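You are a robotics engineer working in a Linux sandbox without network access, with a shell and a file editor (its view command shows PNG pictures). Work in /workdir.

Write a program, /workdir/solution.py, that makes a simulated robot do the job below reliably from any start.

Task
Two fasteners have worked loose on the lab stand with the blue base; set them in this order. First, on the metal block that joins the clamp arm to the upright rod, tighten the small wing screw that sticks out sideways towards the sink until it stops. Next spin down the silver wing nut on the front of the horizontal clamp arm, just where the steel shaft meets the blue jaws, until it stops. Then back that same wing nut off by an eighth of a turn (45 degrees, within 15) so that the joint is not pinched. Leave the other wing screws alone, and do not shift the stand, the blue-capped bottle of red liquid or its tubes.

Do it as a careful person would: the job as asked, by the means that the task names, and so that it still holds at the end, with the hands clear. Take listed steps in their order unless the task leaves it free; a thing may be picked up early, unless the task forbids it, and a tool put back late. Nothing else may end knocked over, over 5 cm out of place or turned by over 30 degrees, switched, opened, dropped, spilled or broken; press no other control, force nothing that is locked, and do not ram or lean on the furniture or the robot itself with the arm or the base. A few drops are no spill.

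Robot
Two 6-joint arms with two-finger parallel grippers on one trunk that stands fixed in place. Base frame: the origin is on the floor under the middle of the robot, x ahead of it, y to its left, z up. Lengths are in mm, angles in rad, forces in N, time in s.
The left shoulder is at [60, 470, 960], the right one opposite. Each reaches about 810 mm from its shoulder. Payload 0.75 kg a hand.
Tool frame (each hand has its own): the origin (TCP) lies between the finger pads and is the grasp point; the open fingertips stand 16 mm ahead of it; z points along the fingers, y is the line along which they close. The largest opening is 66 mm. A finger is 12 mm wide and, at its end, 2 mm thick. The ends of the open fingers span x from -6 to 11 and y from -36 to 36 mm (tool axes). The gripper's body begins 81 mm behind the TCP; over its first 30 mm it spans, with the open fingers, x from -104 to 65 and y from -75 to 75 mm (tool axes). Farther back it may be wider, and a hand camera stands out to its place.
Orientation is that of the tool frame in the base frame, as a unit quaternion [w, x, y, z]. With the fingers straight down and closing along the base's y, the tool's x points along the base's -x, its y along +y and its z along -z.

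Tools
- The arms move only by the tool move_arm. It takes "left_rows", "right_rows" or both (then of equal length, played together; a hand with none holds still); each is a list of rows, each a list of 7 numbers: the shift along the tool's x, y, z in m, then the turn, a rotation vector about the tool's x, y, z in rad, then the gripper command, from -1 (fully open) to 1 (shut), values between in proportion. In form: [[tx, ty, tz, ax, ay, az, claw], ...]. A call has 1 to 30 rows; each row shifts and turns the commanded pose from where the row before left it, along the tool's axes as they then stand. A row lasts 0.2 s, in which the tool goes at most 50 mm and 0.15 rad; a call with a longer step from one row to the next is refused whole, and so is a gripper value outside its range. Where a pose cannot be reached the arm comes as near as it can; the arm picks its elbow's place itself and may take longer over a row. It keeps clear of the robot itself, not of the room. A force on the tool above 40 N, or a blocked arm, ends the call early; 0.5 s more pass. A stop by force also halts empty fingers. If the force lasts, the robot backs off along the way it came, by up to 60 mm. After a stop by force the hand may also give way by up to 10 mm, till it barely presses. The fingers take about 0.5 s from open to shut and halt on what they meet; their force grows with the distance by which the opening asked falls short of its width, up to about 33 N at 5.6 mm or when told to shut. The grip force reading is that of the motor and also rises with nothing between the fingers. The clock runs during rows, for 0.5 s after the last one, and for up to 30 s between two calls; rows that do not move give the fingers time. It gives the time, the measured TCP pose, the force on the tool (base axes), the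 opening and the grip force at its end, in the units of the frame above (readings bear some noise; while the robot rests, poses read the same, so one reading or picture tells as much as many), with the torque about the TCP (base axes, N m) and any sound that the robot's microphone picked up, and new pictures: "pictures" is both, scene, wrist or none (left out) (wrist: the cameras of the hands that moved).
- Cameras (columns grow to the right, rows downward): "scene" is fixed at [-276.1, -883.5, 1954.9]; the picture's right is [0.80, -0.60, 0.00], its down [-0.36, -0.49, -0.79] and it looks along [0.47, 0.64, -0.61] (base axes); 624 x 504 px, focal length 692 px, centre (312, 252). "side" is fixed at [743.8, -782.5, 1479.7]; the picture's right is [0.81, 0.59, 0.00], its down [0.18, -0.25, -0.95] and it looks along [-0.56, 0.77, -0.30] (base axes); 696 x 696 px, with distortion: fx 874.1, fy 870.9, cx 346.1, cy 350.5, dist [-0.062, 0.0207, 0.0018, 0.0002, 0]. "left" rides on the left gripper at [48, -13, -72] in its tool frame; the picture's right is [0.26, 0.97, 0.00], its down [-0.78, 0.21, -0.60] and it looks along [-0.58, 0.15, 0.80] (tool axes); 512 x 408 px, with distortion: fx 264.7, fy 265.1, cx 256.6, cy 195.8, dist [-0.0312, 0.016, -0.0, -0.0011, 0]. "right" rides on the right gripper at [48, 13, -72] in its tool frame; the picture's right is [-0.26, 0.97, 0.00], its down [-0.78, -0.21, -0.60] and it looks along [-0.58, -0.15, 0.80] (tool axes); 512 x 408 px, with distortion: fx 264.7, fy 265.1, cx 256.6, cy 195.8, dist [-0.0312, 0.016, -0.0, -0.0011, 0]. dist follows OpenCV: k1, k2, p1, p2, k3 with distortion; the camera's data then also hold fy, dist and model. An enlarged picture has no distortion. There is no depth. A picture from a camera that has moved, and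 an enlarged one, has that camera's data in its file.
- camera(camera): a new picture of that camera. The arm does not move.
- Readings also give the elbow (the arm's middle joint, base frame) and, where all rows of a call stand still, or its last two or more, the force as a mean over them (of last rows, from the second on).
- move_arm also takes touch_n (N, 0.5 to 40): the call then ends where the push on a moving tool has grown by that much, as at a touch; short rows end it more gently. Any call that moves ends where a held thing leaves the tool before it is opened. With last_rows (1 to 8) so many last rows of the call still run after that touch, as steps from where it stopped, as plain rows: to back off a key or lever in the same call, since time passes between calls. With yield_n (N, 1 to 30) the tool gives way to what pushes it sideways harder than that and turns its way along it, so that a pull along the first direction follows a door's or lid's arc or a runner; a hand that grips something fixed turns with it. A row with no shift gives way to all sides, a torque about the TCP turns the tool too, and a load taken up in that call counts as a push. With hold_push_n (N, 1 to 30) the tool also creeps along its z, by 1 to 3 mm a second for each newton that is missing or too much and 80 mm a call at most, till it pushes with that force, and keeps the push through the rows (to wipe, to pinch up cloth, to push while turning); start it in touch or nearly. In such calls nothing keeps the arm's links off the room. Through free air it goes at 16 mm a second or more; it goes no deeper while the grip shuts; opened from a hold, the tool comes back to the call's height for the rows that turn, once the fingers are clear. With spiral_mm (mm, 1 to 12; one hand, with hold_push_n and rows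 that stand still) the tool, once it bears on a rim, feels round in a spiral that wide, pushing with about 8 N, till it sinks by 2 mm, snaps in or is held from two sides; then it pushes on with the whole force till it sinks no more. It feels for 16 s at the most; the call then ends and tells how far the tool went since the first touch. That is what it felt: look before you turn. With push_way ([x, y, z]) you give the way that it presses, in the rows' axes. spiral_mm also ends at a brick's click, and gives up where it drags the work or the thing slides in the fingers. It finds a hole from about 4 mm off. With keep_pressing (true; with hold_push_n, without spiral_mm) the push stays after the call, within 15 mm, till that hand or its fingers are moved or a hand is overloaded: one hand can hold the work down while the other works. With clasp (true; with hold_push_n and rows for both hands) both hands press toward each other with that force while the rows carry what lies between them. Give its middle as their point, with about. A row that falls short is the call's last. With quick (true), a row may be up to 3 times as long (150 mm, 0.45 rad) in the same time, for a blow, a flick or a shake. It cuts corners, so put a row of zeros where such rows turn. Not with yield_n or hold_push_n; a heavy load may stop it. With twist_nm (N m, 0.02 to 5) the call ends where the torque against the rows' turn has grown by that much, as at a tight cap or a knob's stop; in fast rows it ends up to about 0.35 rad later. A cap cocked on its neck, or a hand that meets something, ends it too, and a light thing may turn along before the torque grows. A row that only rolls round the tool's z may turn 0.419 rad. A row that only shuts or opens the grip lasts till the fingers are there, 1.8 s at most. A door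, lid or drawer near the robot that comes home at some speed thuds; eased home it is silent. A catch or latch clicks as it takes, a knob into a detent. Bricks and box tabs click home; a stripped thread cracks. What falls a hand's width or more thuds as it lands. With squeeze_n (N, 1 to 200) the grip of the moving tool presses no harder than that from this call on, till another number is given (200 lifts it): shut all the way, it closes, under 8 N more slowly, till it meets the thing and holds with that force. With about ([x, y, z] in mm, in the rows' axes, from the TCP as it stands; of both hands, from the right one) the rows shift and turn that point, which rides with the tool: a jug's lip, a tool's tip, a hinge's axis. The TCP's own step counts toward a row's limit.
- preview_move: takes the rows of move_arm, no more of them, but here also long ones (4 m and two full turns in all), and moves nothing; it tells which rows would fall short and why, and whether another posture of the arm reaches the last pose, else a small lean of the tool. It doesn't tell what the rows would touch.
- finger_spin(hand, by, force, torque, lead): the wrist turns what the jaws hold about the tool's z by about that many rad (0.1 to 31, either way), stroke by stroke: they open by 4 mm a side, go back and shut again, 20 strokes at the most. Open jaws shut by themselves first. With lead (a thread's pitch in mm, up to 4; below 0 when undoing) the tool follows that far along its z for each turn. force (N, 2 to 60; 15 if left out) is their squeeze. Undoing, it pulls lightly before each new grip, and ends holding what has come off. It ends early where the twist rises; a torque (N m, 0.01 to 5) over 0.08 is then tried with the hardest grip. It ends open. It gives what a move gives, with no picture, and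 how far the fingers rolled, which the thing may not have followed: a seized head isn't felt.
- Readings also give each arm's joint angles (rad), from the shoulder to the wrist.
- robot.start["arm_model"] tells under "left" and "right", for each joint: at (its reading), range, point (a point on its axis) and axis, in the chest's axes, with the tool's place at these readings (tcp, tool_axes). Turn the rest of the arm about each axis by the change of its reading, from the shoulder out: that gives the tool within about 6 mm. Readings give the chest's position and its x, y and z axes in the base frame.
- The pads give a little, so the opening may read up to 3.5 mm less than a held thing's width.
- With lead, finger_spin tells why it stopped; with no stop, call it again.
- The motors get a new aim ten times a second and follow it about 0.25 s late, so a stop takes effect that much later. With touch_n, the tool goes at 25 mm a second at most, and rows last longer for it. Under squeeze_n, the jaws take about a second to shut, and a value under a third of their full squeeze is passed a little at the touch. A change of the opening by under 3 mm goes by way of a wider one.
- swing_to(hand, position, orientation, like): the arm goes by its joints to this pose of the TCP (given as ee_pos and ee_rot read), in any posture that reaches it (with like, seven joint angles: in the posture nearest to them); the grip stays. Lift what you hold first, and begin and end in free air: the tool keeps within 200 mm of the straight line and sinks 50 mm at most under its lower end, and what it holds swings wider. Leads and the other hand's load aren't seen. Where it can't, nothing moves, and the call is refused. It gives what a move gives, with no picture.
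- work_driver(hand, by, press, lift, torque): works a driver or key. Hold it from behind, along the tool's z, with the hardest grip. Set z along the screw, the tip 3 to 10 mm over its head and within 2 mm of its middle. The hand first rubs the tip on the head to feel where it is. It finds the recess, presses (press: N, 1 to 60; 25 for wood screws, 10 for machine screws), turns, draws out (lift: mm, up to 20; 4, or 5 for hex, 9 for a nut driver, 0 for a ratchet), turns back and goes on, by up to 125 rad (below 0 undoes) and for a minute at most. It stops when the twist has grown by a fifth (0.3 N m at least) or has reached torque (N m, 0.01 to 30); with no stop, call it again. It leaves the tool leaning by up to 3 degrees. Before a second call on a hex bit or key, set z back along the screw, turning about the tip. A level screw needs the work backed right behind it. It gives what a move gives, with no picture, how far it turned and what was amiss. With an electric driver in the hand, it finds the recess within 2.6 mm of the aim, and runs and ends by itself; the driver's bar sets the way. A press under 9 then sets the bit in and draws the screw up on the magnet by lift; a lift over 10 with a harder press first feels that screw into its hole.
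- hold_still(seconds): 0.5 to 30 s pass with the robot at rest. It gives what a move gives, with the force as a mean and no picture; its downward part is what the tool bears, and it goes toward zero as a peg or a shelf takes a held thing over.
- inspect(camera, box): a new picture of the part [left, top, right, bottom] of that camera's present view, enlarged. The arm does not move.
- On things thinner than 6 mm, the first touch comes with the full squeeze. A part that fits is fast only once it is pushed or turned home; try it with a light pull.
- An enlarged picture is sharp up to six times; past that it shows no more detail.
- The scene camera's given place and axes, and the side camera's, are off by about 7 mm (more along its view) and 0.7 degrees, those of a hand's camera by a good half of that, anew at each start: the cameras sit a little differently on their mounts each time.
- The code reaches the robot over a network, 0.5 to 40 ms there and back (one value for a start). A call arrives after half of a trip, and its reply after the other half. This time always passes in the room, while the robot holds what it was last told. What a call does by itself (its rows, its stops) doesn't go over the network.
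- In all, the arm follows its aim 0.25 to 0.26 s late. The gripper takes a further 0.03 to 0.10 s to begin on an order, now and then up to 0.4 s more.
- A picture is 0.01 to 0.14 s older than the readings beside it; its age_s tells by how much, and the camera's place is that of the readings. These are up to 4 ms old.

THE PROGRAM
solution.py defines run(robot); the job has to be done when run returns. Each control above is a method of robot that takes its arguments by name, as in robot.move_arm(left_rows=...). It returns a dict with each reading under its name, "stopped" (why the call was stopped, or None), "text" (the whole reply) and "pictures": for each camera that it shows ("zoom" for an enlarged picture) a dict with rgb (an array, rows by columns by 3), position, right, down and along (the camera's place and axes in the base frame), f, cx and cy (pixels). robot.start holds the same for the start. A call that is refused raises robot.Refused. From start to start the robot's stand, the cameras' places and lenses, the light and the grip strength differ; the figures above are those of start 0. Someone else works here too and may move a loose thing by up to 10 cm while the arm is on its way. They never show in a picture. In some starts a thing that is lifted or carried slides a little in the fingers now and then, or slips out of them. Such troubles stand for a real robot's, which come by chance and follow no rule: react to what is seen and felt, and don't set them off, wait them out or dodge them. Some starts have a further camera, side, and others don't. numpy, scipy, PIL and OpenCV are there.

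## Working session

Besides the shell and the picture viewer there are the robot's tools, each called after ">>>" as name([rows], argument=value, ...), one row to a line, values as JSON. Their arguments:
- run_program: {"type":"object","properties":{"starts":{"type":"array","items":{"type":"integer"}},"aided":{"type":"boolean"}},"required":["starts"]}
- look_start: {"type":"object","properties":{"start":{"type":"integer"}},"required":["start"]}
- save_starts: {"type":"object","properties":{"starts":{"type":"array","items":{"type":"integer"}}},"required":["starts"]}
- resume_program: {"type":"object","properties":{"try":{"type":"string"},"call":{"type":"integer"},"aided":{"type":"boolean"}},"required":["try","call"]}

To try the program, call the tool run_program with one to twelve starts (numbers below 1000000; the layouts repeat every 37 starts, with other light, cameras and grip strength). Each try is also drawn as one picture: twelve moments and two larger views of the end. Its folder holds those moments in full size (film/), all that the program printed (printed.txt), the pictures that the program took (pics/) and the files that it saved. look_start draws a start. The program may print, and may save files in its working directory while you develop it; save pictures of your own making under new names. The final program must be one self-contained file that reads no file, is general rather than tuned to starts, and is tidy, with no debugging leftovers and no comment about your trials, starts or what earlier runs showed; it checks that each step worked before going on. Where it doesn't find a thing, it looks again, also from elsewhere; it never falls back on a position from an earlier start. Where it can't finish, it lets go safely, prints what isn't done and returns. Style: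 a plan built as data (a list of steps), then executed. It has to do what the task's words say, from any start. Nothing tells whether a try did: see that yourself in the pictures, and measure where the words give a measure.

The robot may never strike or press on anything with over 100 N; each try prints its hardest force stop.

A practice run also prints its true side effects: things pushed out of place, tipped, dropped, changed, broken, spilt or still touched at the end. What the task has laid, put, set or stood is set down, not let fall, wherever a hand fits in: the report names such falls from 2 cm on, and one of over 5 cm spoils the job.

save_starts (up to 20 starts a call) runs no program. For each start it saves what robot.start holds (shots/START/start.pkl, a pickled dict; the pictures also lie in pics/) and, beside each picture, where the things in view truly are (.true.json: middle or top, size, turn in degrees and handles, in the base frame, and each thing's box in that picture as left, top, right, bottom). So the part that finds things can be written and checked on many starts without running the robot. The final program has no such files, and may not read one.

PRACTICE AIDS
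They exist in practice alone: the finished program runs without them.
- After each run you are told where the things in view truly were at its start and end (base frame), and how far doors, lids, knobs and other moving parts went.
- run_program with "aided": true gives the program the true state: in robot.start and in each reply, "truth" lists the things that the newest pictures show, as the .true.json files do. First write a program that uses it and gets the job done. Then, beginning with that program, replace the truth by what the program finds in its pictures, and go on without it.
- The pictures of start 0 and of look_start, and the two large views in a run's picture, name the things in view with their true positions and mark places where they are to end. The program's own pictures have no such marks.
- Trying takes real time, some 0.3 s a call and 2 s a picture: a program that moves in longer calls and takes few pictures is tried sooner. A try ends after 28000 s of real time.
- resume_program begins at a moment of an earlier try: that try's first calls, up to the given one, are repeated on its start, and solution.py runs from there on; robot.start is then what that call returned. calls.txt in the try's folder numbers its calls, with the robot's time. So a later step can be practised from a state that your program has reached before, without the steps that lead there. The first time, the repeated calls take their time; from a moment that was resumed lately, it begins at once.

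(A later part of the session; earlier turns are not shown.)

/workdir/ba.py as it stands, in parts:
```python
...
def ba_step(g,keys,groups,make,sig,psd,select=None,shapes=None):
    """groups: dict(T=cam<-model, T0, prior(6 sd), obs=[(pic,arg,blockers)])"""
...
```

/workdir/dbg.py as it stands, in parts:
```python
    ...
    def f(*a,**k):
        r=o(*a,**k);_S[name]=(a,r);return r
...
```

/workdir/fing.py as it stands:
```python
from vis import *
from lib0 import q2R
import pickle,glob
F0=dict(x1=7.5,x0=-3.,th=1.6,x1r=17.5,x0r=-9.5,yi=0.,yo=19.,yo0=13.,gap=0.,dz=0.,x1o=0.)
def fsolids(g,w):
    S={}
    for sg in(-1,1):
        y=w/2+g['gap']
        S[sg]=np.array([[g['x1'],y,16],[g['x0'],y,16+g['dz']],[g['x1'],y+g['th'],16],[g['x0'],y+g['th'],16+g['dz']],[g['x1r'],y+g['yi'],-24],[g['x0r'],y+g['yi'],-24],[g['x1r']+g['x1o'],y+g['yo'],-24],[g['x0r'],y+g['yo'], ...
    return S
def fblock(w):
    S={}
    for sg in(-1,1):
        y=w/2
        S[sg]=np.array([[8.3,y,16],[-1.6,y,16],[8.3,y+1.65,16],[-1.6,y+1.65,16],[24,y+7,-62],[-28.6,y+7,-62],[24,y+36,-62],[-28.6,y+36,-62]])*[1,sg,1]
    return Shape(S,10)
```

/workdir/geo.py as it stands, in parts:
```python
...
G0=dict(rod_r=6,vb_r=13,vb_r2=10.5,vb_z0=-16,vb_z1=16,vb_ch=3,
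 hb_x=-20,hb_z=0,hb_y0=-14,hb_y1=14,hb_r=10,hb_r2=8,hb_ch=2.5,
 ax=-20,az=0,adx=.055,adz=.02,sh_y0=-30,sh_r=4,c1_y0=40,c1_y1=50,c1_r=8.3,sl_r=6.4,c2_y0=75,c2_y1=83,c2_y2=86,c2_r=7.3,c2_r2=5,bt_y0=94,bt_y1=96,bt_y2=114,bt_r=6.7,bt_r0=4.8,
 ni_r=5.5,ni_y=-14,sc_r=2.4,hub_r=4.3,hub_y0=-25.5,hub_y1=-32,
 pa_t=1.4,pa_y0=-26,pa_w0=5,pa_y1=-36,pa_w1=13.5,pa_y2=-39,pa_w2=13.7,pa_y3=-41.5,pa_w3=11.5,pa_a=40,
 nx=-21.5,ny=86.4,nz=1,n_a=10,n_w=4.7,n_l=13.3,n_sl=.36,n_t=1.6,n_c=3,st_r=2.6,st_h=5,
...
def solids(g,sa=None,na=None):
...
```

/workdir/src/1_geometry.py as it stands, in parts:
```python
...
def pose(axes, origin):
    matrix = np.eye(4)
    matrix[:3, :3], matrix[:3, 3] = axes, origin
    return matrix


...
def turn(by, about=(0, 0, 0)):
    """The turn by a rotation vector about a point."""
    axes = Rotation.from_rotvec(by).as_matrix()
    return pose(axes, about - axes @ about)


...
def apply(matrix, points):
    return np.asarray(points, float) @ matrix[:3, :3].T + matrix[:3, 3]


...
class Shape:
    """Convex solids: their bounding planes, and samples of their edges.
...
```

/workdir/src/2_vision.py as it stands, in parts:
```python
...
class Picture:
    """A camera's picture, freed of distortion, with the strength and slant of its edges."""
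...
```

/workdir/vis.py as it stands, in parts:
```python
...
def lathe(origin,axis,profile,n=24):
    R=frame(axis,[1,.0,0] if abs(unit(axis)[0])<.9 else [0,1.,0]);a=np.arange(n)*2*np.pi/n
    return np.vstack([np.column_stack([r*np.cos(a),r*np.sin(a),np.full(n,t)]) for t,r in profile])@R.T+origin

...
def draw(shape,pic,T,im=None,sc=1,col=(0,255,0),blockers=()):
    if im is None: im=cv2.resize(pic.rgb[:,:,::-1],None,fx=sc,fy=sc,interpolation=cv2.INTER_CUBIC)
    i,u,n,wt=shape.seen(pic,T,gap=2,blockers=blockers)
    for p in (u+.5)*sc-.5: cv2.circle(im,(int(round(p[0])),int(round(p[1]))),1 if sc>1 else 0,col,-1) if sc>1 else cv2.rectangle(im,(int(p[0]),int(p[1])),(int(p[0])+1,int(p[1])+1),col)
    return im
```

View /workdir/v/m.png

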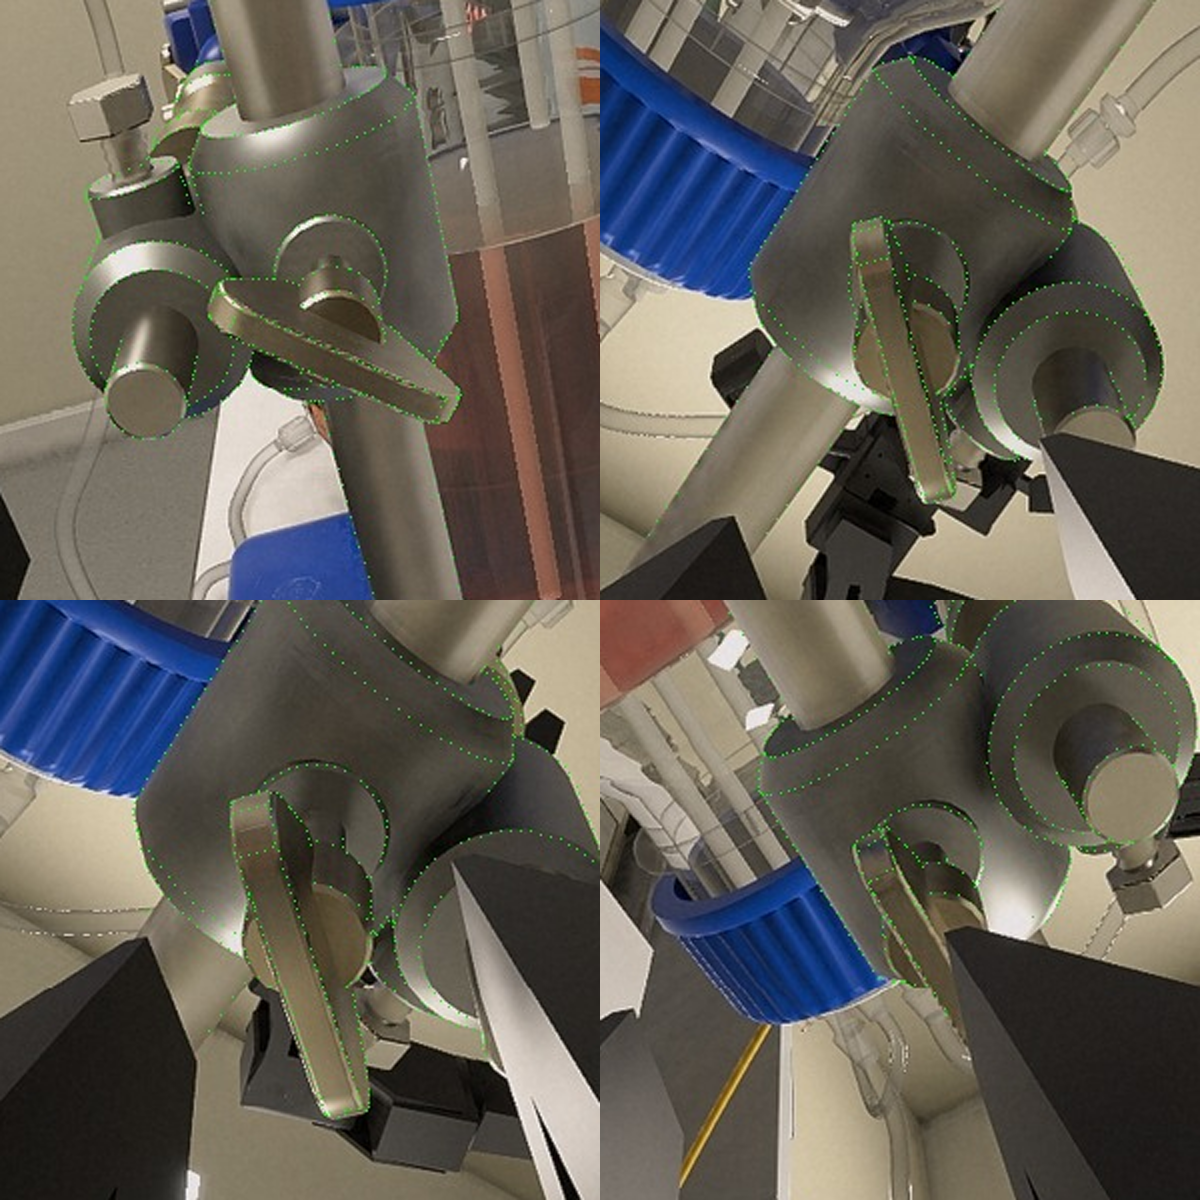

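```bash
cd /workdir && cat > data.py <<'E'
import glob,json,os,pickle,cv2,numpy as np
def cam(f):
    d=json.load(open(f[:-4]+'.json'));d['rgb']=cv2.imread(f)[:,:,::-1].copy();return d
def looks(pattern):
    out=[]
    for r in sorted(glob.glob('runs/'+pattern)):
        if not os.path.exists(r+'/looks.pkl'): continue
        D=pickle.load(open(r+'/looks.pkl','rb'));fs={int(os.path.basename(f).split('_')[0]):f for f in glob.glob(r+'/pics/*.png')}
        pairs=[(fs[n],fs[n+1]) for n in sorted(fs) if n and 'zoom' not in fs[n] and 'zoom' in fs.get(n+1,'')]
        if len(pairs)!=len(D): print('mismatch',r,len(pairs),len(D))
        for k,(d,p) in enumerate(zip(D,pairs)): out.append(dict(d,files=p,name=r[5:]+':%d'%(k+1),k=k+1))
    return out
E
cat > ba4.py <<'E'
from geo import *
import geo,data,sys
from fing import fblock
from ba import *
g=pickle.load(open('ba3.pkl','rb'))[0]
W=[(2.5,3.9),(10.15,4.25),(12.5,3.2),(13.5,.9)];W=W+[(x,-y) for x,y in W[::-1]]
new=dict(vb_a=1.0,vb_b=3.6,hd_z0=17.5,hd_z1=21.5,hd_r=4.6,hd_a=0.,hs_r=2.4,st_y=0.,st_z=0.)
for s in 'ab':
    new.update({f'w{s}x{k}':x for k,(x,y) in enumerate(W)});new.update({f'w{s}y{k}':y for k,(x,y) in enumerate(W)})
    new.update({f'w{s}z':5.8,f'w{s}sl':.374,f'w{s}tw':.27,f'w{s}t':1.3})
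g.update(new);g['nx']=-26.05
def solids2(g,arg,sym=True):
    S=geo.solids(g,arg[0]-90,0);globals().update(g);del S['base']
    S['vb']=lathe([0,0,0],[0,0,1],[(vb_z0,vb_r-vb_b),(vb_z0+vb_b*.366,vb_r-vb_b*.366),(vb_z0+vb_b,vb_r),(vb_z1-vb_b,vb_r),(vb_z1-vb_b*.366,vb_r-vb_b*.366),(vb_z1,vb_r-vb_b)])
    S['hs']=lathe([hb_x,hx_y,0],[0,0,1],[(10,hs_r),(19,hs_r)])
    a=np.radians(hd_a+60*np.arange(6));S['hd']=np.array([(hb_x+hd_r*np.cos(t),hx_y+hd_r*np.sin(t),z) for t in a for z in(hd_z0,hd_z1)])
    seat=pose(np.array([[0,0,1.],[0,-1,0],[1,0,0]]).T@turn([0,0,np.radians(arg[1])]),[nx,ny,nz])
    for sg,s in((1,'a'),(-1,'a' if SYM else 'b')):
        sl,tw=g[f'w{s}sl'],g[f'w{s}tw']
        P=np.array([(g[f'w{s}x{k}']+t*sl,g[f'w{s}y{k}']-t*tw,g[f'w{s}z']+t-sl*g[f'w{s}x{k}']+tw*g[f'w{s}y{k}']) for k in range(8) for t in(0,g[f'w{s}t'])])
        S['wing%d'%sg]=apply(seat,P*[sg,sg,1])
    S['stud']=lathe([nx,ny,nz],[1,0,0],[(0,st_r),(7.8,st_r)],24)
    return S
SYM=int(sys.argv[3])
if sys.argv[1]!='-': g,Ts=pickle.load(open(sys.argv[1],'rb'))
else: Ts={}
g.update(eval(sys.argv[5]) if len(sys.argv)>5 else {})
L=[l for l in data.looks('01[2-4]_*') if l['true'] is not None and l['q']>.38 and l['fit']>0]
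rng=np.random.default_rng(0);R=[l for l in L if l['side']=='right'];Lf=[l for l in L if l['side']=='left']
L=[R[i] for i in rng.permutation(len(R))[:30]]+[Lf[i] for i in rng.permutation(len(Lf))[:70]]
groups=[]
for l in L:
    arg=(round(l['true']),105) if l['side']=='right' else (180,round(l['true']))
    blk=[(fblock(l['w']),l['mount'])]
    groups.append(dict(name=l['name'],T=Ts.get(l['name'],l['place']),T0=l['place'],prior=[10,10,10,.03,.03,.03],obs=[(Picture(data.cam(f)),arg,blk) for f in l['files']]))
keys=[k for k in G0 if k not in('bt_y2','vb_r2','vb_ch','st_h','pa_a','rod_r') and k[:2] not in('b_','n_')]+[k for k in new if k not in('vb_a','st_y','st_z') and not(SYM and k[:2]=='wb')]
psd=lambda k: .02 if k in('adx','adz') or k[-2:] in('sl','tw') else 5 if k=='hd_a' else .06 if k[0]=='w' else .5
def sel(sh,i,wt,G): return ~((sh.part[i]==sh.names.index('bt'))&(sh.P[i][:,1]>112))
for sig in eval(sys.argv[4]):
    g=ba_step(g,keys,groups,solids2,sig,psd,sel);print(sig,np.mean([G['q'] for G in groups[:30]]),np.mean([G['q'] for G in groups[30:]]),flush=True)
print({k:round(float(g[k]),3 if abs(g[k])<.5 else 2) for k in keys})
pickle.dump((g,{G['name']:G['T'] for G in groups}),open(sys.argv[2],'wb'))
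ims=[]
for G in [G for G in groups[:30] if G['name'].endswith(':1')][:1]+groups[30:35]:
    pic,arg,blk=G['obs'][1];im=draw(Shape(solids2(g,arg)),pic,G['T'],blockers=blk);h,w=im.shape[:2]
    im=im[h//2-130:h//2+130,w//2-130:w//2+130] if arg[0]==180 else im[0:260,100:360]
    ims.append(cv2.resize(im,(480,480),interpolation=cv2.INTER_CUBIC))
cv2.imwrite('v/m.png',np.vstack([np.hstack(ims[:3]),np.hstack(ims[3:])]))
E
time python3 ba4.py - ba4.pkl 0 "(4,3,2.5,2,2,1.5,1.5,1.2,1.2)"
```

```text
mismatch runs/012_start5 13 14
4 0.6580862110906435 0.6724140238228143
3 0.6314629413346478 0.6482576340450553
2.5 0.6087864605117048 0.637477261294424
2 0.5822667022428164 0.6107728475893553
2 0.5865718105801121 0.621889102065783
1.5 0.5467075089825936 0.5785019772781439
1.5 0.55100512873669 0.5874737302619888
1.2 0.5131288118709519 0.5517858975440949
1.2 0.5169257192488648 0.5600039991585821
{'vb_r': 13.07, 'vb_z0': -16.1, 'vb_z1': 15.22, 'hb_x': -19.68, 'hb_z': -1.72, 'hb_y0': -14.67, 'hb_y1': 14.3, 'hb_r': 10.16, 'hb_r2': 7.91, 'hb_ch': 2.01, 'ax': -19.42, 'az': -1.71, 'adx': 0.031, 'adz': 0.011, 'sh_y0': -30.59, 'sh_r': 4.11, 'c1_y0': 40.61, 'c1_y1': 49.81, 'c1_r': 8.52, 'sl_r': 6.31, 'c2_y0': 75.88, 'c2_y1': 84.65, 'c2_y2': 87.02, 'c2_r': 7.42, 'c2_r2': 6.28, 'bt_y0': 94.37, 'bt_y1': 97.03, 'bt_r': 6.51, 'bt_r0': 4.93, 'ni_r': 5.94, 'ni_y': -12.91, 'sc_r': 2.66, 'hub_r': 4.74, 'hub_y0': -25.49, 'hub_y1': -33.25, 'pa_t': 1.4, 'pa_y0': -26.16, 'pa_w0': 5.86, 'pa_y1': -34.09, 'pa_w1': 11.32, 'pa_y2': -36.31, 'pa_w2': 12.65, 'pa_y3': -40.67, 'pa_w3': 10.68, 'nx': -26.65, 'ny': 86.32, 'nz': -1.09, 'st_r': 2.64, 'hx_y': 0.048, 'hx_r': 5.68, 'hx_z': 11.93, 'pa_y4': -36.95, 'pa_w4': 12.88, 'vb_b': 4.0, 'hd_z0': 17.47, 'hd_z1': 21.17, 'hd_r': 4.79, 'hd_a': -15.83, 'hs_r': 1.94, 'wax0':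 2.6, 'wax1': 10.26, 'wax2': 12.66, 'wax3': 13.87, 'wax4': 13.52, 'wax5': 12.38, 'wax6': 10.1, 'wax7': 2.51, 'way0': 2.89, 'way1': 3.61, 'way2': 3.47, 'way3': 1.02, 'way4': -0.91, 'way5': -2.88, 'way6': -3.86, 'way7': -4.25, 'waz': 5.84, 'wasl': 0.344, 'watw': 0.248, 'wat': 0.86, 'wbx0': 2.4, 'wbx1': 10.07, 'wbx2': 12.5, 'wbx3': 13.6, 'wbx4': 13.56, 'wbx5': 12.3, 'wbx6': 9.91, 'wbx7': 2.3, 'wby0': 4.49, 'wby1': 4.28, 'wby2': 3.79, 'wby3': 1.01, 'wby4': -0.94, 'wby5': -3.4, 'wby6': -4.65, 'wby7': -2.91, 'wbz': 5.63, 'wbsl': 0.423, 'wbtw': 0.238, 'wbt': 1.57}
real	1m34.865s
user	2m23.225s
sys	0m1.873s
```

View /workdir/v/m.png

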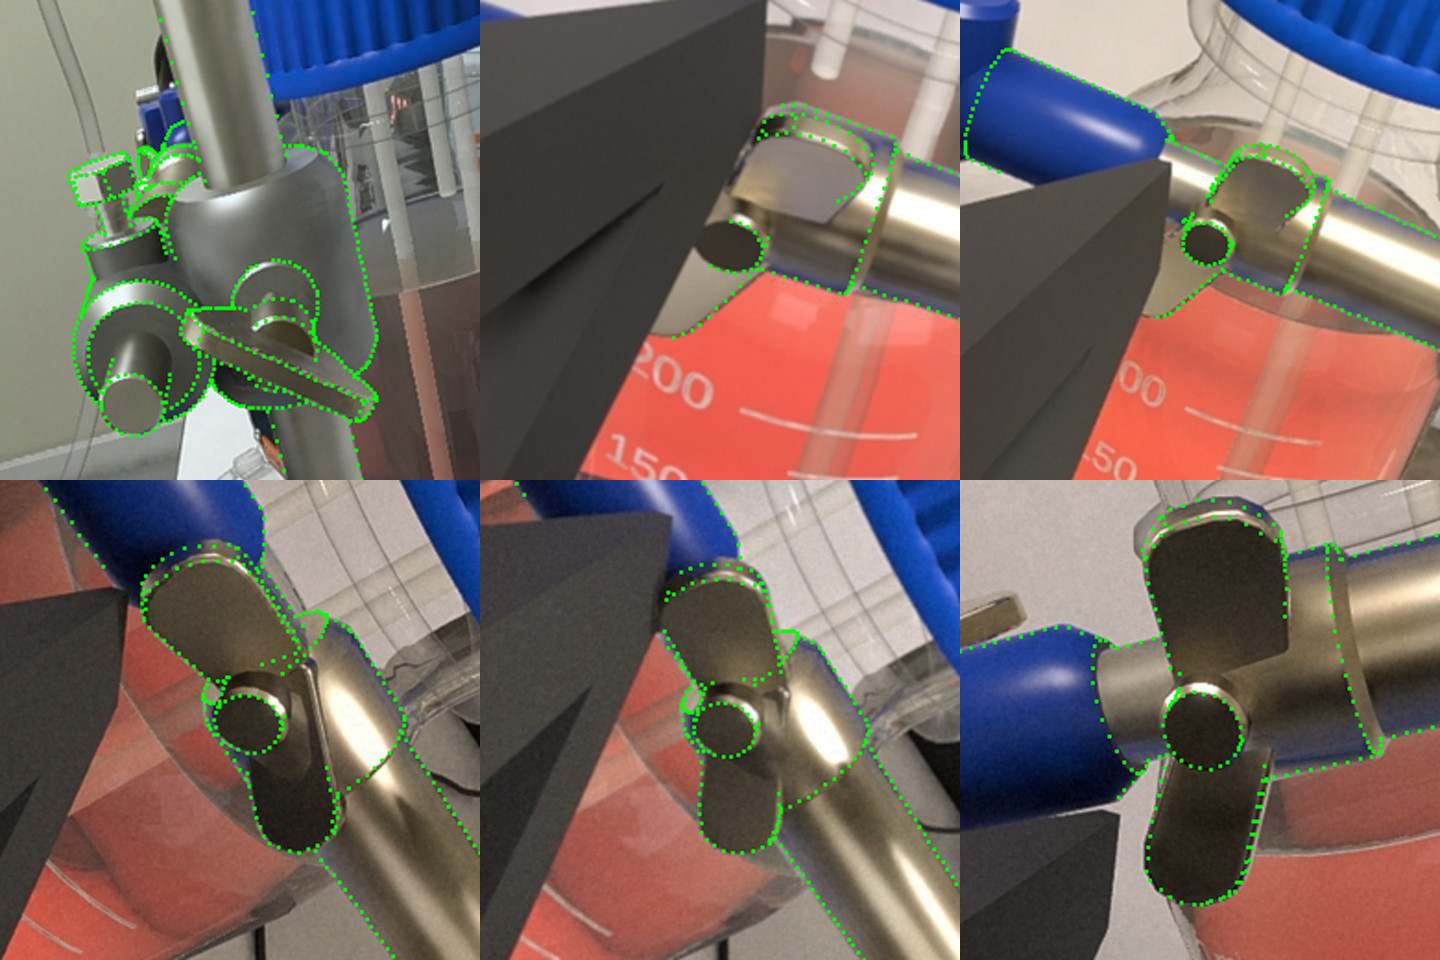

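```bash
cd /workdir && ls && cat src/1_geometry.py
```

```text
arm0.py
ba.py
ba1.pkl
ba2.pkl
ba2.py
ba3.pkl
ba4.pkl
ba4.py
data.py
dbg.py
exp1.py
exp2.py
exp3.py
exp4.py
exp5.py
exp6.py
fing.pkl
fing.py
geo.py
lib0.py
mont.py
old_4_hand.py
pics
runs
shots
solution.py
src
start0
t.py
tab.py
test_vis.py
v
vis.py
"""Tighten the boss head's wing screw, spin down the clamp arm's wing nut, then ease the nut.

Each hand finds the stand by fitting a model of its edges to the hand's own pictures, and steers
its fingertips by that fit, because the arm's readings are too coarse for such small parts.
Lengths are in mm, angles in rad, and poses are 4 x 4 matrices.
"""
from dataclasses import dataclass
from itertools import cycle, product
from typing import Callable

import cv2
import numpy as np
from numpy.linalg import inv, norm
from scipy.spatial import ConvexHull
from scipy.spatial.transform import Rotation

DEG = np.pi / 180
X, Y, Z = np.eye(3)


class Failure(Exception):
    """A step could not be done, or could not be confirmed."""


# ---------------------------------------------------------------- geometry

def unit(v):
    v = np.asarray(v, float)
    return v / np.maximum(norm(v, axis=-1, keepdims=True), 1e-9)


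def pose(axes, origin):
    matrix = np.eye(4)
    matrix[:3, :3], matrix[:3, 3] = axes, origin
    return matrix


def shift(by):
    return pose(np.eye(3), by)


def turn(by, about=(0, 0, 0)):
    """The turn by a rotation vector about a point."""
    axes = Rotation.from_rotvec(by).as_matrix()
    return pose(axes, about - axes @ about)


def turn_of(matrix):
    return Rotation.from_matrix(matrix[:3, :3]).as_rotvec()


def aimed(origin, z, x=Z):
    """The pose whose z axis is as given and whose x axis is as near to x as can be."""
    z = unit(z)
    y = unit(np.cross(z, x))
    return pose(np.column_stack([np.cross(y, z), y, z]), origin)


def apply(matrix, points):
    return np.asarray(points, float) @ matrix[:3, :3].T + matrix[:3, 3]


def half_turns(angle, low=-np.pi / 2):
    """The angle, changed by half turns so that it lies within a half turn above low."""
    return (angle - low) % np.pi + low


def steps_to(limit, step):
    return np.arange(-(limit // step), limit // step + 1) * step


# ---------------------------------------------------------------- models

@dataclass
class Shape:
    """Convex solids: their bounding planes, and samples of their edges.

    Each sample holds a point, the edge's direction and the normals of the two faces beside it.
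    """
    edges: np.ndarray
    planes: list

    def __add__(self, other):
        return Shape(np.concatenate([self.edges, other.edges]), self.planes + other.planes)

    def placed(self, matrix):
        edges = (self.edges.reshape(-1, 3) @ matrix[:3, :3].T).reshape(-1, 4, 3)
        edges[:, 0] += matrix[:3, 3]
        back = inv(matrix)
        return Shape(edges, [planes @ back for planes in self.planes])

    def where(self, test):
        """The same solids, with only those edge samples whose x, y and z pass the test."""
        return Shape(self.edges[test(*self.edges[:, 0].T)], self.planes)

    def hides(self, points, margin):
        """Which points the solids, grown by the margin, hide from an eye at the origin."""
        hidden = np.zeros(len(points), bool)
        for planes in self.planes:
            rate = points @ planes[:, :3].T + 1e-9
            cut = (margin - planes[:, 3]) / rate
            enter, leave = np.where(rate < 0, cut, 0).max(1), np.where(rate > 0, cut, 1).min(1)
            hidden |= enter < leave
        return hidden

    def outline(self, picture, cover=None, gap=3.0):
        """The edge points that show in the picture, their normals there, and their weights."""
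        point, _, first, second = self.edges.transpose(1, 0, 2)
        facing = [(point * normal).sum(1) < 0 for normal in (first, second)]
        rim = facing[0] != facing[1]
        crease = facing[0] & facing[1] & ((first * second).sum(1) < 0.85)
        keep = (rim | crease) & (point[:, 2] > 15)
        point, along, weight = point[keep], self.edges[keep, 1], np.where(rim[keep], 1.0, 0.6)
        pixel = picture.project(point)
        along = picture.project(point + 0.1 * along) - pixel
        keep = picture.holds(pixel, 4) & (norm(along, axis=1) * point[:, 2] > 0.02 * picture.f[0])
        keep[keep] = ~self.hides(point[keep], -0.08)
        if cover is not None:
            keep[keep] = ~cover.hides(point[keep], 0.8)
        point, pixel, along, weight = point[keep], pixel[keep], unit(along[keep]), weight[keep]
        cell = np.column_stack([pixel // gap, np.arctan2(along[:, 1], along[:, 0]) % np.pi // 0.8])
        keep = np.unique(cell, axis=0, return_index=True)[1]
        return point[keep], along[keep, ::-1] * [-1, 1], weight[keep]


def solid(corners, spacing=1.0):
    """The convex solid with these corners."""
    corners = np.asarray(corners, float)
    hull = ConvexHull(corners)
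    edges = []
    for face, (triangle, neighbours) in enumerate(zip(hull.simplices, hull.neighbors)):
        for opposite, other in enumerate(neighbours):
            first, second = hull.equations[[face, other], :3]
            if other > face and first @ second < 0.9995:
                a, b = corners[np.delete(triangle, opposite)]
                count = int(np.clip(round(norm(b - a) / spacing), 1, 200))
                along = unit(b - a)
                edges += [(a + (b - a) * (k + 0.5) / count, along, first, second)
                          for k in range(count)]
    return Shape(np.array(edges), [np.unique(hull.equations.round(5), axis=0)])


def barrel(origin, axis, *profile):
    """A round solid; the profile lists (distance along the axis, radius)."""
    ring = np.arange(24) * np.pi / 12
    corners = [(r * np.cos(a), r * np.sin(a), t) for t, r in profile for a in ring]
    return solid(apply(aimed(origin, axis, X), corners))


def base_model():
    """The stand's blue base, without its rear edges, which other things hide."""
    rings = ((-173, 0), (-163, 0), (-159, 1.2), (-156, 4), (-154.3, 9), (-154, 14))
    base = solid([(side * (x - inset), y + inset * np.sign(100 - y), z)
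                  for side in (-1, 1) for z, inset in rings
                  for x, y in ((61, -19), (70.5, -10), (70.5, 243.5), (61, 252.5))])
    return base.where(lambda x, y, z: (x < -20) | (y < 20))


def clamp_model():
    """The rod, boss and clamp arm. The origin is on the rod at the boss; y runs along the arm."""
    rod, arm = ((0, 0, 0), Z), ((-19.2, 0, -1.45), (0.039, 1, 0.018))
    boss = (barrel(*rod, (-15.2, 10.4), (-12.4, 12.9), (12, 12.9), (14.8, 10.4))
            + barrel((-19.6, 0, -1.6), Y, (-14.5, 7.9), (-12.3, 10.1), (11.9, 10.1), (14.1, 7.9))
            + barrel((-19.6, 0, 0), Z, (0, 5.5), (12, 5.5))
            + barrel((0, 0, 0), Y, (-13.2, 6.05), (-5, 6.05))
            + barrel((0, 0, 0), Y, (-28, 2.3), (-10, 2.3)))
    shaft = (barrel(*arm, (-29.95, 4.15), (100, 4.15))
             + barrel(*arm, (40.8, 8.5), (49.95, 8.5))
             + barrel(*arm, (45, 6.4), (80, 6.4))
             + barrel(*arm, (76.05, 7.5), (85.25, 7.5), (87.1, 6.2)))
    blue_neck = barrel(*arm, (94.85, 5.3), (97.2, 6.5), (114, 6.5)).where(lambda x, y, z: y < 112)
    return barrel(*rod, (-148, 5.9), (326, 5.9)) + boss + shaft + blue_neck


def screw_model():
    """The wing screw's head: its paddle lies along x, and z runs from its end into the boss."""
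    rim = ((10.45, 0), (12.4, 2.4), (12.55, 4.3), (11.7, 6.3), (5.95, 13.65))
    paddle = solid([(side * x, y, z) for side in (-1, 1) for y in (-1.35, 1.35) for x, z in rim], 0.6)
    return paddle + barrel((0, 0, 0), Z, (7.3, 4.7), (14.55, 4.7))


NUT_RIM = ((0, 4.5), (10.15, 4.25), (12.7, 3.2), (13.75, 0.65))


def nut_model():
    """The wing nut: its twisted wings lie along x, and z runs from the stud's end into the arm."""
    wing = solid([(x, side * y, z - 0.374 * x + 0.27 * side * y)
                  for side in (-1, 1) for z in (5.8, 7.1) for x, y in NUT_RIM], 0.6)
    return wing + wing.placed(turn(np.pi * Z)) + barrel((0, 0, 0), Z, (0, 2.7), (7.8, 2.7))


FINGERTIP = 16.0


def finger_model(opening, length):
    """The last stretch of both fingers, in the tool frame."""
    corners = [(x, opening / 2 + y, FINGERTIP - back) for back in (0, length)
               for x in (-1.6 - 0.346 * back, 8.3 + 0.2 * back)
               for y in (-0.1 + 0.093 * back, 1.55 + 0.44 * back)]
    both = solid(corners) + solid(np.multiply(corners, (1, -1, 1)))
    return both.where(lambda x, y, z: z > FINGERTIP - length + 0.2)
```

```bash
cd /workdir && cat src/2_vision.py
```

```text
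# ---------------------------------------------------------------- vision

class Picture:
    """A camera's picture, freed of distortion, with the strength and slant of its edges."""

    def __init__(self, data):
        self.f = np.array([data["f"], data.get("fy", data["f"])])
        self.centre = np.array([data["cx"], data["cy"]])
        self.rgb = np.asarray(data["rgb"], np.uint8)
        if data.get("dist") is not None:
            lens = np.array([[self.f[0], 0, data["cx"]], [0, self.f[1], data["cy"]], [0, 0, 1]])
            self.rgb = cv2.undistort(self.rgb, lens, np.asarray(data["dist"], float))
        self.size = np.array(self.rgb.shape[1::-1])
        self.place = aimed(data["position"], data["along"], data["right"])
        level = cv2.GaussianBlur(np.log(self.rgb.astype(np.float32) + 40), (0, 0), 0.9)
        gx, gy = cv2.Sobel(level, -1, 1, 0) / 8, cv2.Sobel(level, -1, 0, 1) / 8
        self.slopes = np.dstack([(gx * gx - gy * gy).mean(2), (2 * gx * gy).mean(2),
                                 (gx * gx + gy * gy).mean(2)])

    def project(self, points):
        return points[..., :2] / np.maximum(points[..., 2:], 1.0) * self.f + self.centre

    def holds(self, pixels, border):
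        return ((pixels > border) & (pixels < self.size - 1 - border)).all(-1)

    def sample(self, layers, points):
        """The layers' values where the points show; zero outside the picture."""
        pixels = self.project(points).astype(np.float32)
        return cv2.remap(layers, pixels, None, cv2.INTER_NEAREST)

    def match(self, points, normals, reach):
        """For each outline point: the way to the edges near it, their pull, and how well one fits."""
        ways = steps_to(2.5 * reach + 1, 0.5)
        line = (self.project(points)[:, None] + ways[:, None] * normals[:, None]).astype(np.float32)
        slopes = cv2.remap(self.slopes, line, None, cv2.INTER_CUBIC)
        nx, ny = normals[:, :1], normals[:, 1:]
        across = slopes[..., 0] * (nx * nx - ny * ny) + slopes[..., 1] * 2 * nx * ny
        total = np.maximum(slopes[..., 2], 1e-9)
        slope = np.sqrt(np.maximum(across + total, 0) / 2)
        before, at, after = slope[:, :-2], slope[:, 1:-1], slope[:, 2:]
        strength = at ** 2 / (at ** 2 + 0.015 ** 2) * (0.6 + 0.4 * np.tanh(at / 0.08))
        parallel = np.clip(2.5 * (across / total)[:, 1:-1] - 1.3, 0, 1)
        bend = np.maximum(2 * at - before - after, 1e-9)
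        way = ways[1:-1] + 0.25 * np.clip((after - before) / bend, -1, 1)
        vote = (at >= before) * (at > after) * strength * parallel * np.exp(-0.5 * (way / reach) ** 2)
        votes = vote.sum(1)
        return (vote * way).sum(1) / (votes + 1e-9), votes / (votes + 0.25), vote.max(1)


def refine(views, place, slack=0.04, reaches=((5, 4, 3), (2.2, 1.6, 1.2), (1.2, 1, 1, 1))):
    """Fit a pose in the camera's frame to views, each a (picture, shape, cover).

    The slack is how far it is expected to turn. Gives the pose and the share of edges that fit.
    """
    first, quality = place, 0.0
    stiffness = np.repeat([10.0, slack], 3) ** -2
    for stage in reaches:
        outlines = [(picture, *shape.placed(place).outline(picture, cover))
                    for picture, shape, cover in views]
        outlines = [outline for outline in outlines if len(outline[1]) >= 20]
        if not outlines:
            return place, 0.0
        back = inv(place)
        middle = np.concatenate([outline[1] for outline in outlines]).mean(0)
        for reach in stage:
            normal = np.diag(stiffness)
            pull = -stiffness * np.r_[0, 0, 0, turn_of(place @ inv(first))]
            shares = []
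            for picture, points, normals, weights in outlines:
                points = apply(place @ back, points)
                way, trust, fit = picture.match(points, normals, reach)
                scaled = normals * picture.f / points[:, 2:]
                rate = np.column_stack([scaled, -(scaled * points[:, :2]).sum(1) / points[:, 2]])
                rate = np.hstack([rate, np.cross(points - middle, rate)])
                weighted = rate.T * (trust * weights / (2 * reach) ** 2)
                normal, pull = normal + weighted @ rate, pull + weighted @ way
                shares.append(np.average(fit, weights=weights))
            step = np.linalg.solve(normal, pull)
            place, quality = shift(step[:3]) @ turn(step[3:], middle) @ place, np.mean(shares)
    return place, quality


def best_fit(views, guesses, slack):
    return max((refine(views, guess, slack) for guess in guesses), key=lambda fit: fit[1])


def search(view, place, focus, span, depth, rolls=(0,), count=4):
    """The poses around this one at which the shape's outline best runs along the picture's edges."""
    picture, shape, cover = view
    points, normals, weights = shape.placed(place).outline(picture, cover, gap=6.0)
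    if len(points) < 20:
        return [place]
    focus = apply(place, focus)
    axes = aimed(focus, focus, X)[:3, :3]
    blur = max(2.0, 0.6 * picture.f[0] / focus[2])
    step = 1.6 * blur * focus[2] / picture.f[0]
    slant = picture.slopes[..., :2] / (picture.slopes[..., 2:] + 0.03 ** 2)
    slant = cv2.GaussianBlur(slant, (0, 0), blur)
    side = steps_to(span, step)
    sideways = np.array(list(product(side, side, [0]))) @ axes.T
    found = []
    for roll, farther in product(rolls, steps_to(depth, 4 * step)):
        move = shift(farther * axes[:, 2]) @ turn(roll * axes[:, 2])
        angle = 2 * (np.arctan2(normals[:, 1], normals[:, 0]) + roll)
        wanted = np.column_stack([np.cos(angle), np.sin(angle)]) * weights[:, None]
        seen = picture.sample(slant, apply(move, points) + sideways[:, None])
        score = (seen.reshape(len(sideways), -1) @ wanted.ravel()).reshape(len(side), -1)
        peaks = (score >= cv2.dilate(score, np.ones((3, 3)))) & (score >= 0.7 * score.max())
        found += [(score.flat[k], shift(sideways[k]) @ move @ place) for k in np.flatnonzero(peaks)]
    found.sort(key=lambda entry: -entry[0])
    return [entry[1] for entry in found[:count]] or [place]


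def colour_marks():
    """Points on and beside the stand, with weights: above zero where it is blue, else below."""
    groups = [(1.0, product((-58, -42, -26), range(0, 240, 20), [-156])),
              (0.3, product((-20, 20, 40, 55), [-8], [-156])),
              (0.6, product([-15], range(100, 145, 5), [1])),
              (-0.6, product([-86], range(-20, 250, 20), [-175])),
              (-0.6, product(range(-70, 71, 20), [-40], [-175])),
              (-0.3, product([-18], range(-30, 31, 10), [0])),
              (-0.3, product([-15], range(100, 145, 10), (-24, 24)))]
    groups = [(weight, np.array(list(points), float)) for weight, points in groups]
    return (np.concatenate([points for _, points in groups]),
            np.concatenate([np.full(len(points), weight / len(points)) for weight, points in groups]))


def blueness(picture, cover):
    """A layer that is 1 on blue, -1 on other colours and 0 where the fingers are in the way."""
    red, green, blue = cv2.split(cv2.GaussianBlur(picture.rgb.astype(np.float32), (0, 0), 1))
    layer = np.clip(((blue - np.maximum(red, green)) / (blue + 20) - 0.25) * 8, -1, 1)
    for side in np.array_split(cover.edges[:, 0], 2):
        pixels = picture.project(side[side[:, 2] > 15]).astype(np.int32)
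        cv2.fillConvexPoly(layer, cv2.convexHull(pixels), 0)
    return cv2.GaussianBlur(layer, (0, 0), 2.5)


def spot_stand(view, camera):
    """Search the whole reach for the stand, by its blue parts first and then by its edges."""
    picture, _, cover = view
    layer, (marks, weights) = blueness(picture, cover), colour_marks()
    floor = np.array(list(product(range(300, 750, 10), range(-300, 300, 10), [0])), float)
    rough = []
    for yaw, height in product(steps_to(0.3, 0.1), range(950, 1210, 10)):
        stand = shift(height * Z) @ turn(yaw * Z)
        points = apply(inv(camera) @ stand, marks) + (floor @ camera[:3, :3])[:, None]
        score = picture.sample(layer, points) @ weights
        rough.append((score.max() - 0.3 * abs(yaw), shift(floor[score.argmax()]) @ stand))
    tried, fits = [], []
    for _, stand in sorted(rough, key=lambda entry: -entry[0]):
        if len(tried) < 5 and all(norm(apply(stand, marks) - other, axis=1).max() > 25 for other in tried):
            tried.append(apply(stand, marks))
            guesses = search(view, inv(camera) @ stand, (0, 40, -40), 24, 20, (-0.06, 0, 0.06), 3)
            fits += [refine([view], guess, 0.06) for guess in guesses]
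    fits = [(place, quality) for place, quality in fits
            if picture.sample(layer, apply(place, marks)[None])[0] @ weights > 0.4 * abs(weights).sum()]
    if not fits:
        return None, 0.0
    return refine([view], max(fits, key=lambda fit: fit[1])[0])


def wing_angle(picture, wings, seat, stand, cover, angles):
    """The angle about the seat's z axis at which the wings fit the picture best, and how well."""
    blank = stand.where(lambda x, y, z: np.zeros(len(x), bool))

    def fit(angle, reach):
        shape = wings.placed(seat @ turn(angle * Z)) + blank
        points, normals, weights = shape.outline(picture, cover)
        if len(points) < 15:
            return 0.0
        return np.average(picture.match(points, normals, reach)[2], weights=weights)

    best = max(angles, key=lambda angle: fit(angle, 2.5))
    near = best + steps_to(5.5 * DEG, DEG)
    fits = np.array([fit(angle, 1.5) for angle in near])
    return np.average(near, weights=np.exp(60 * fits)), fits.max()
```

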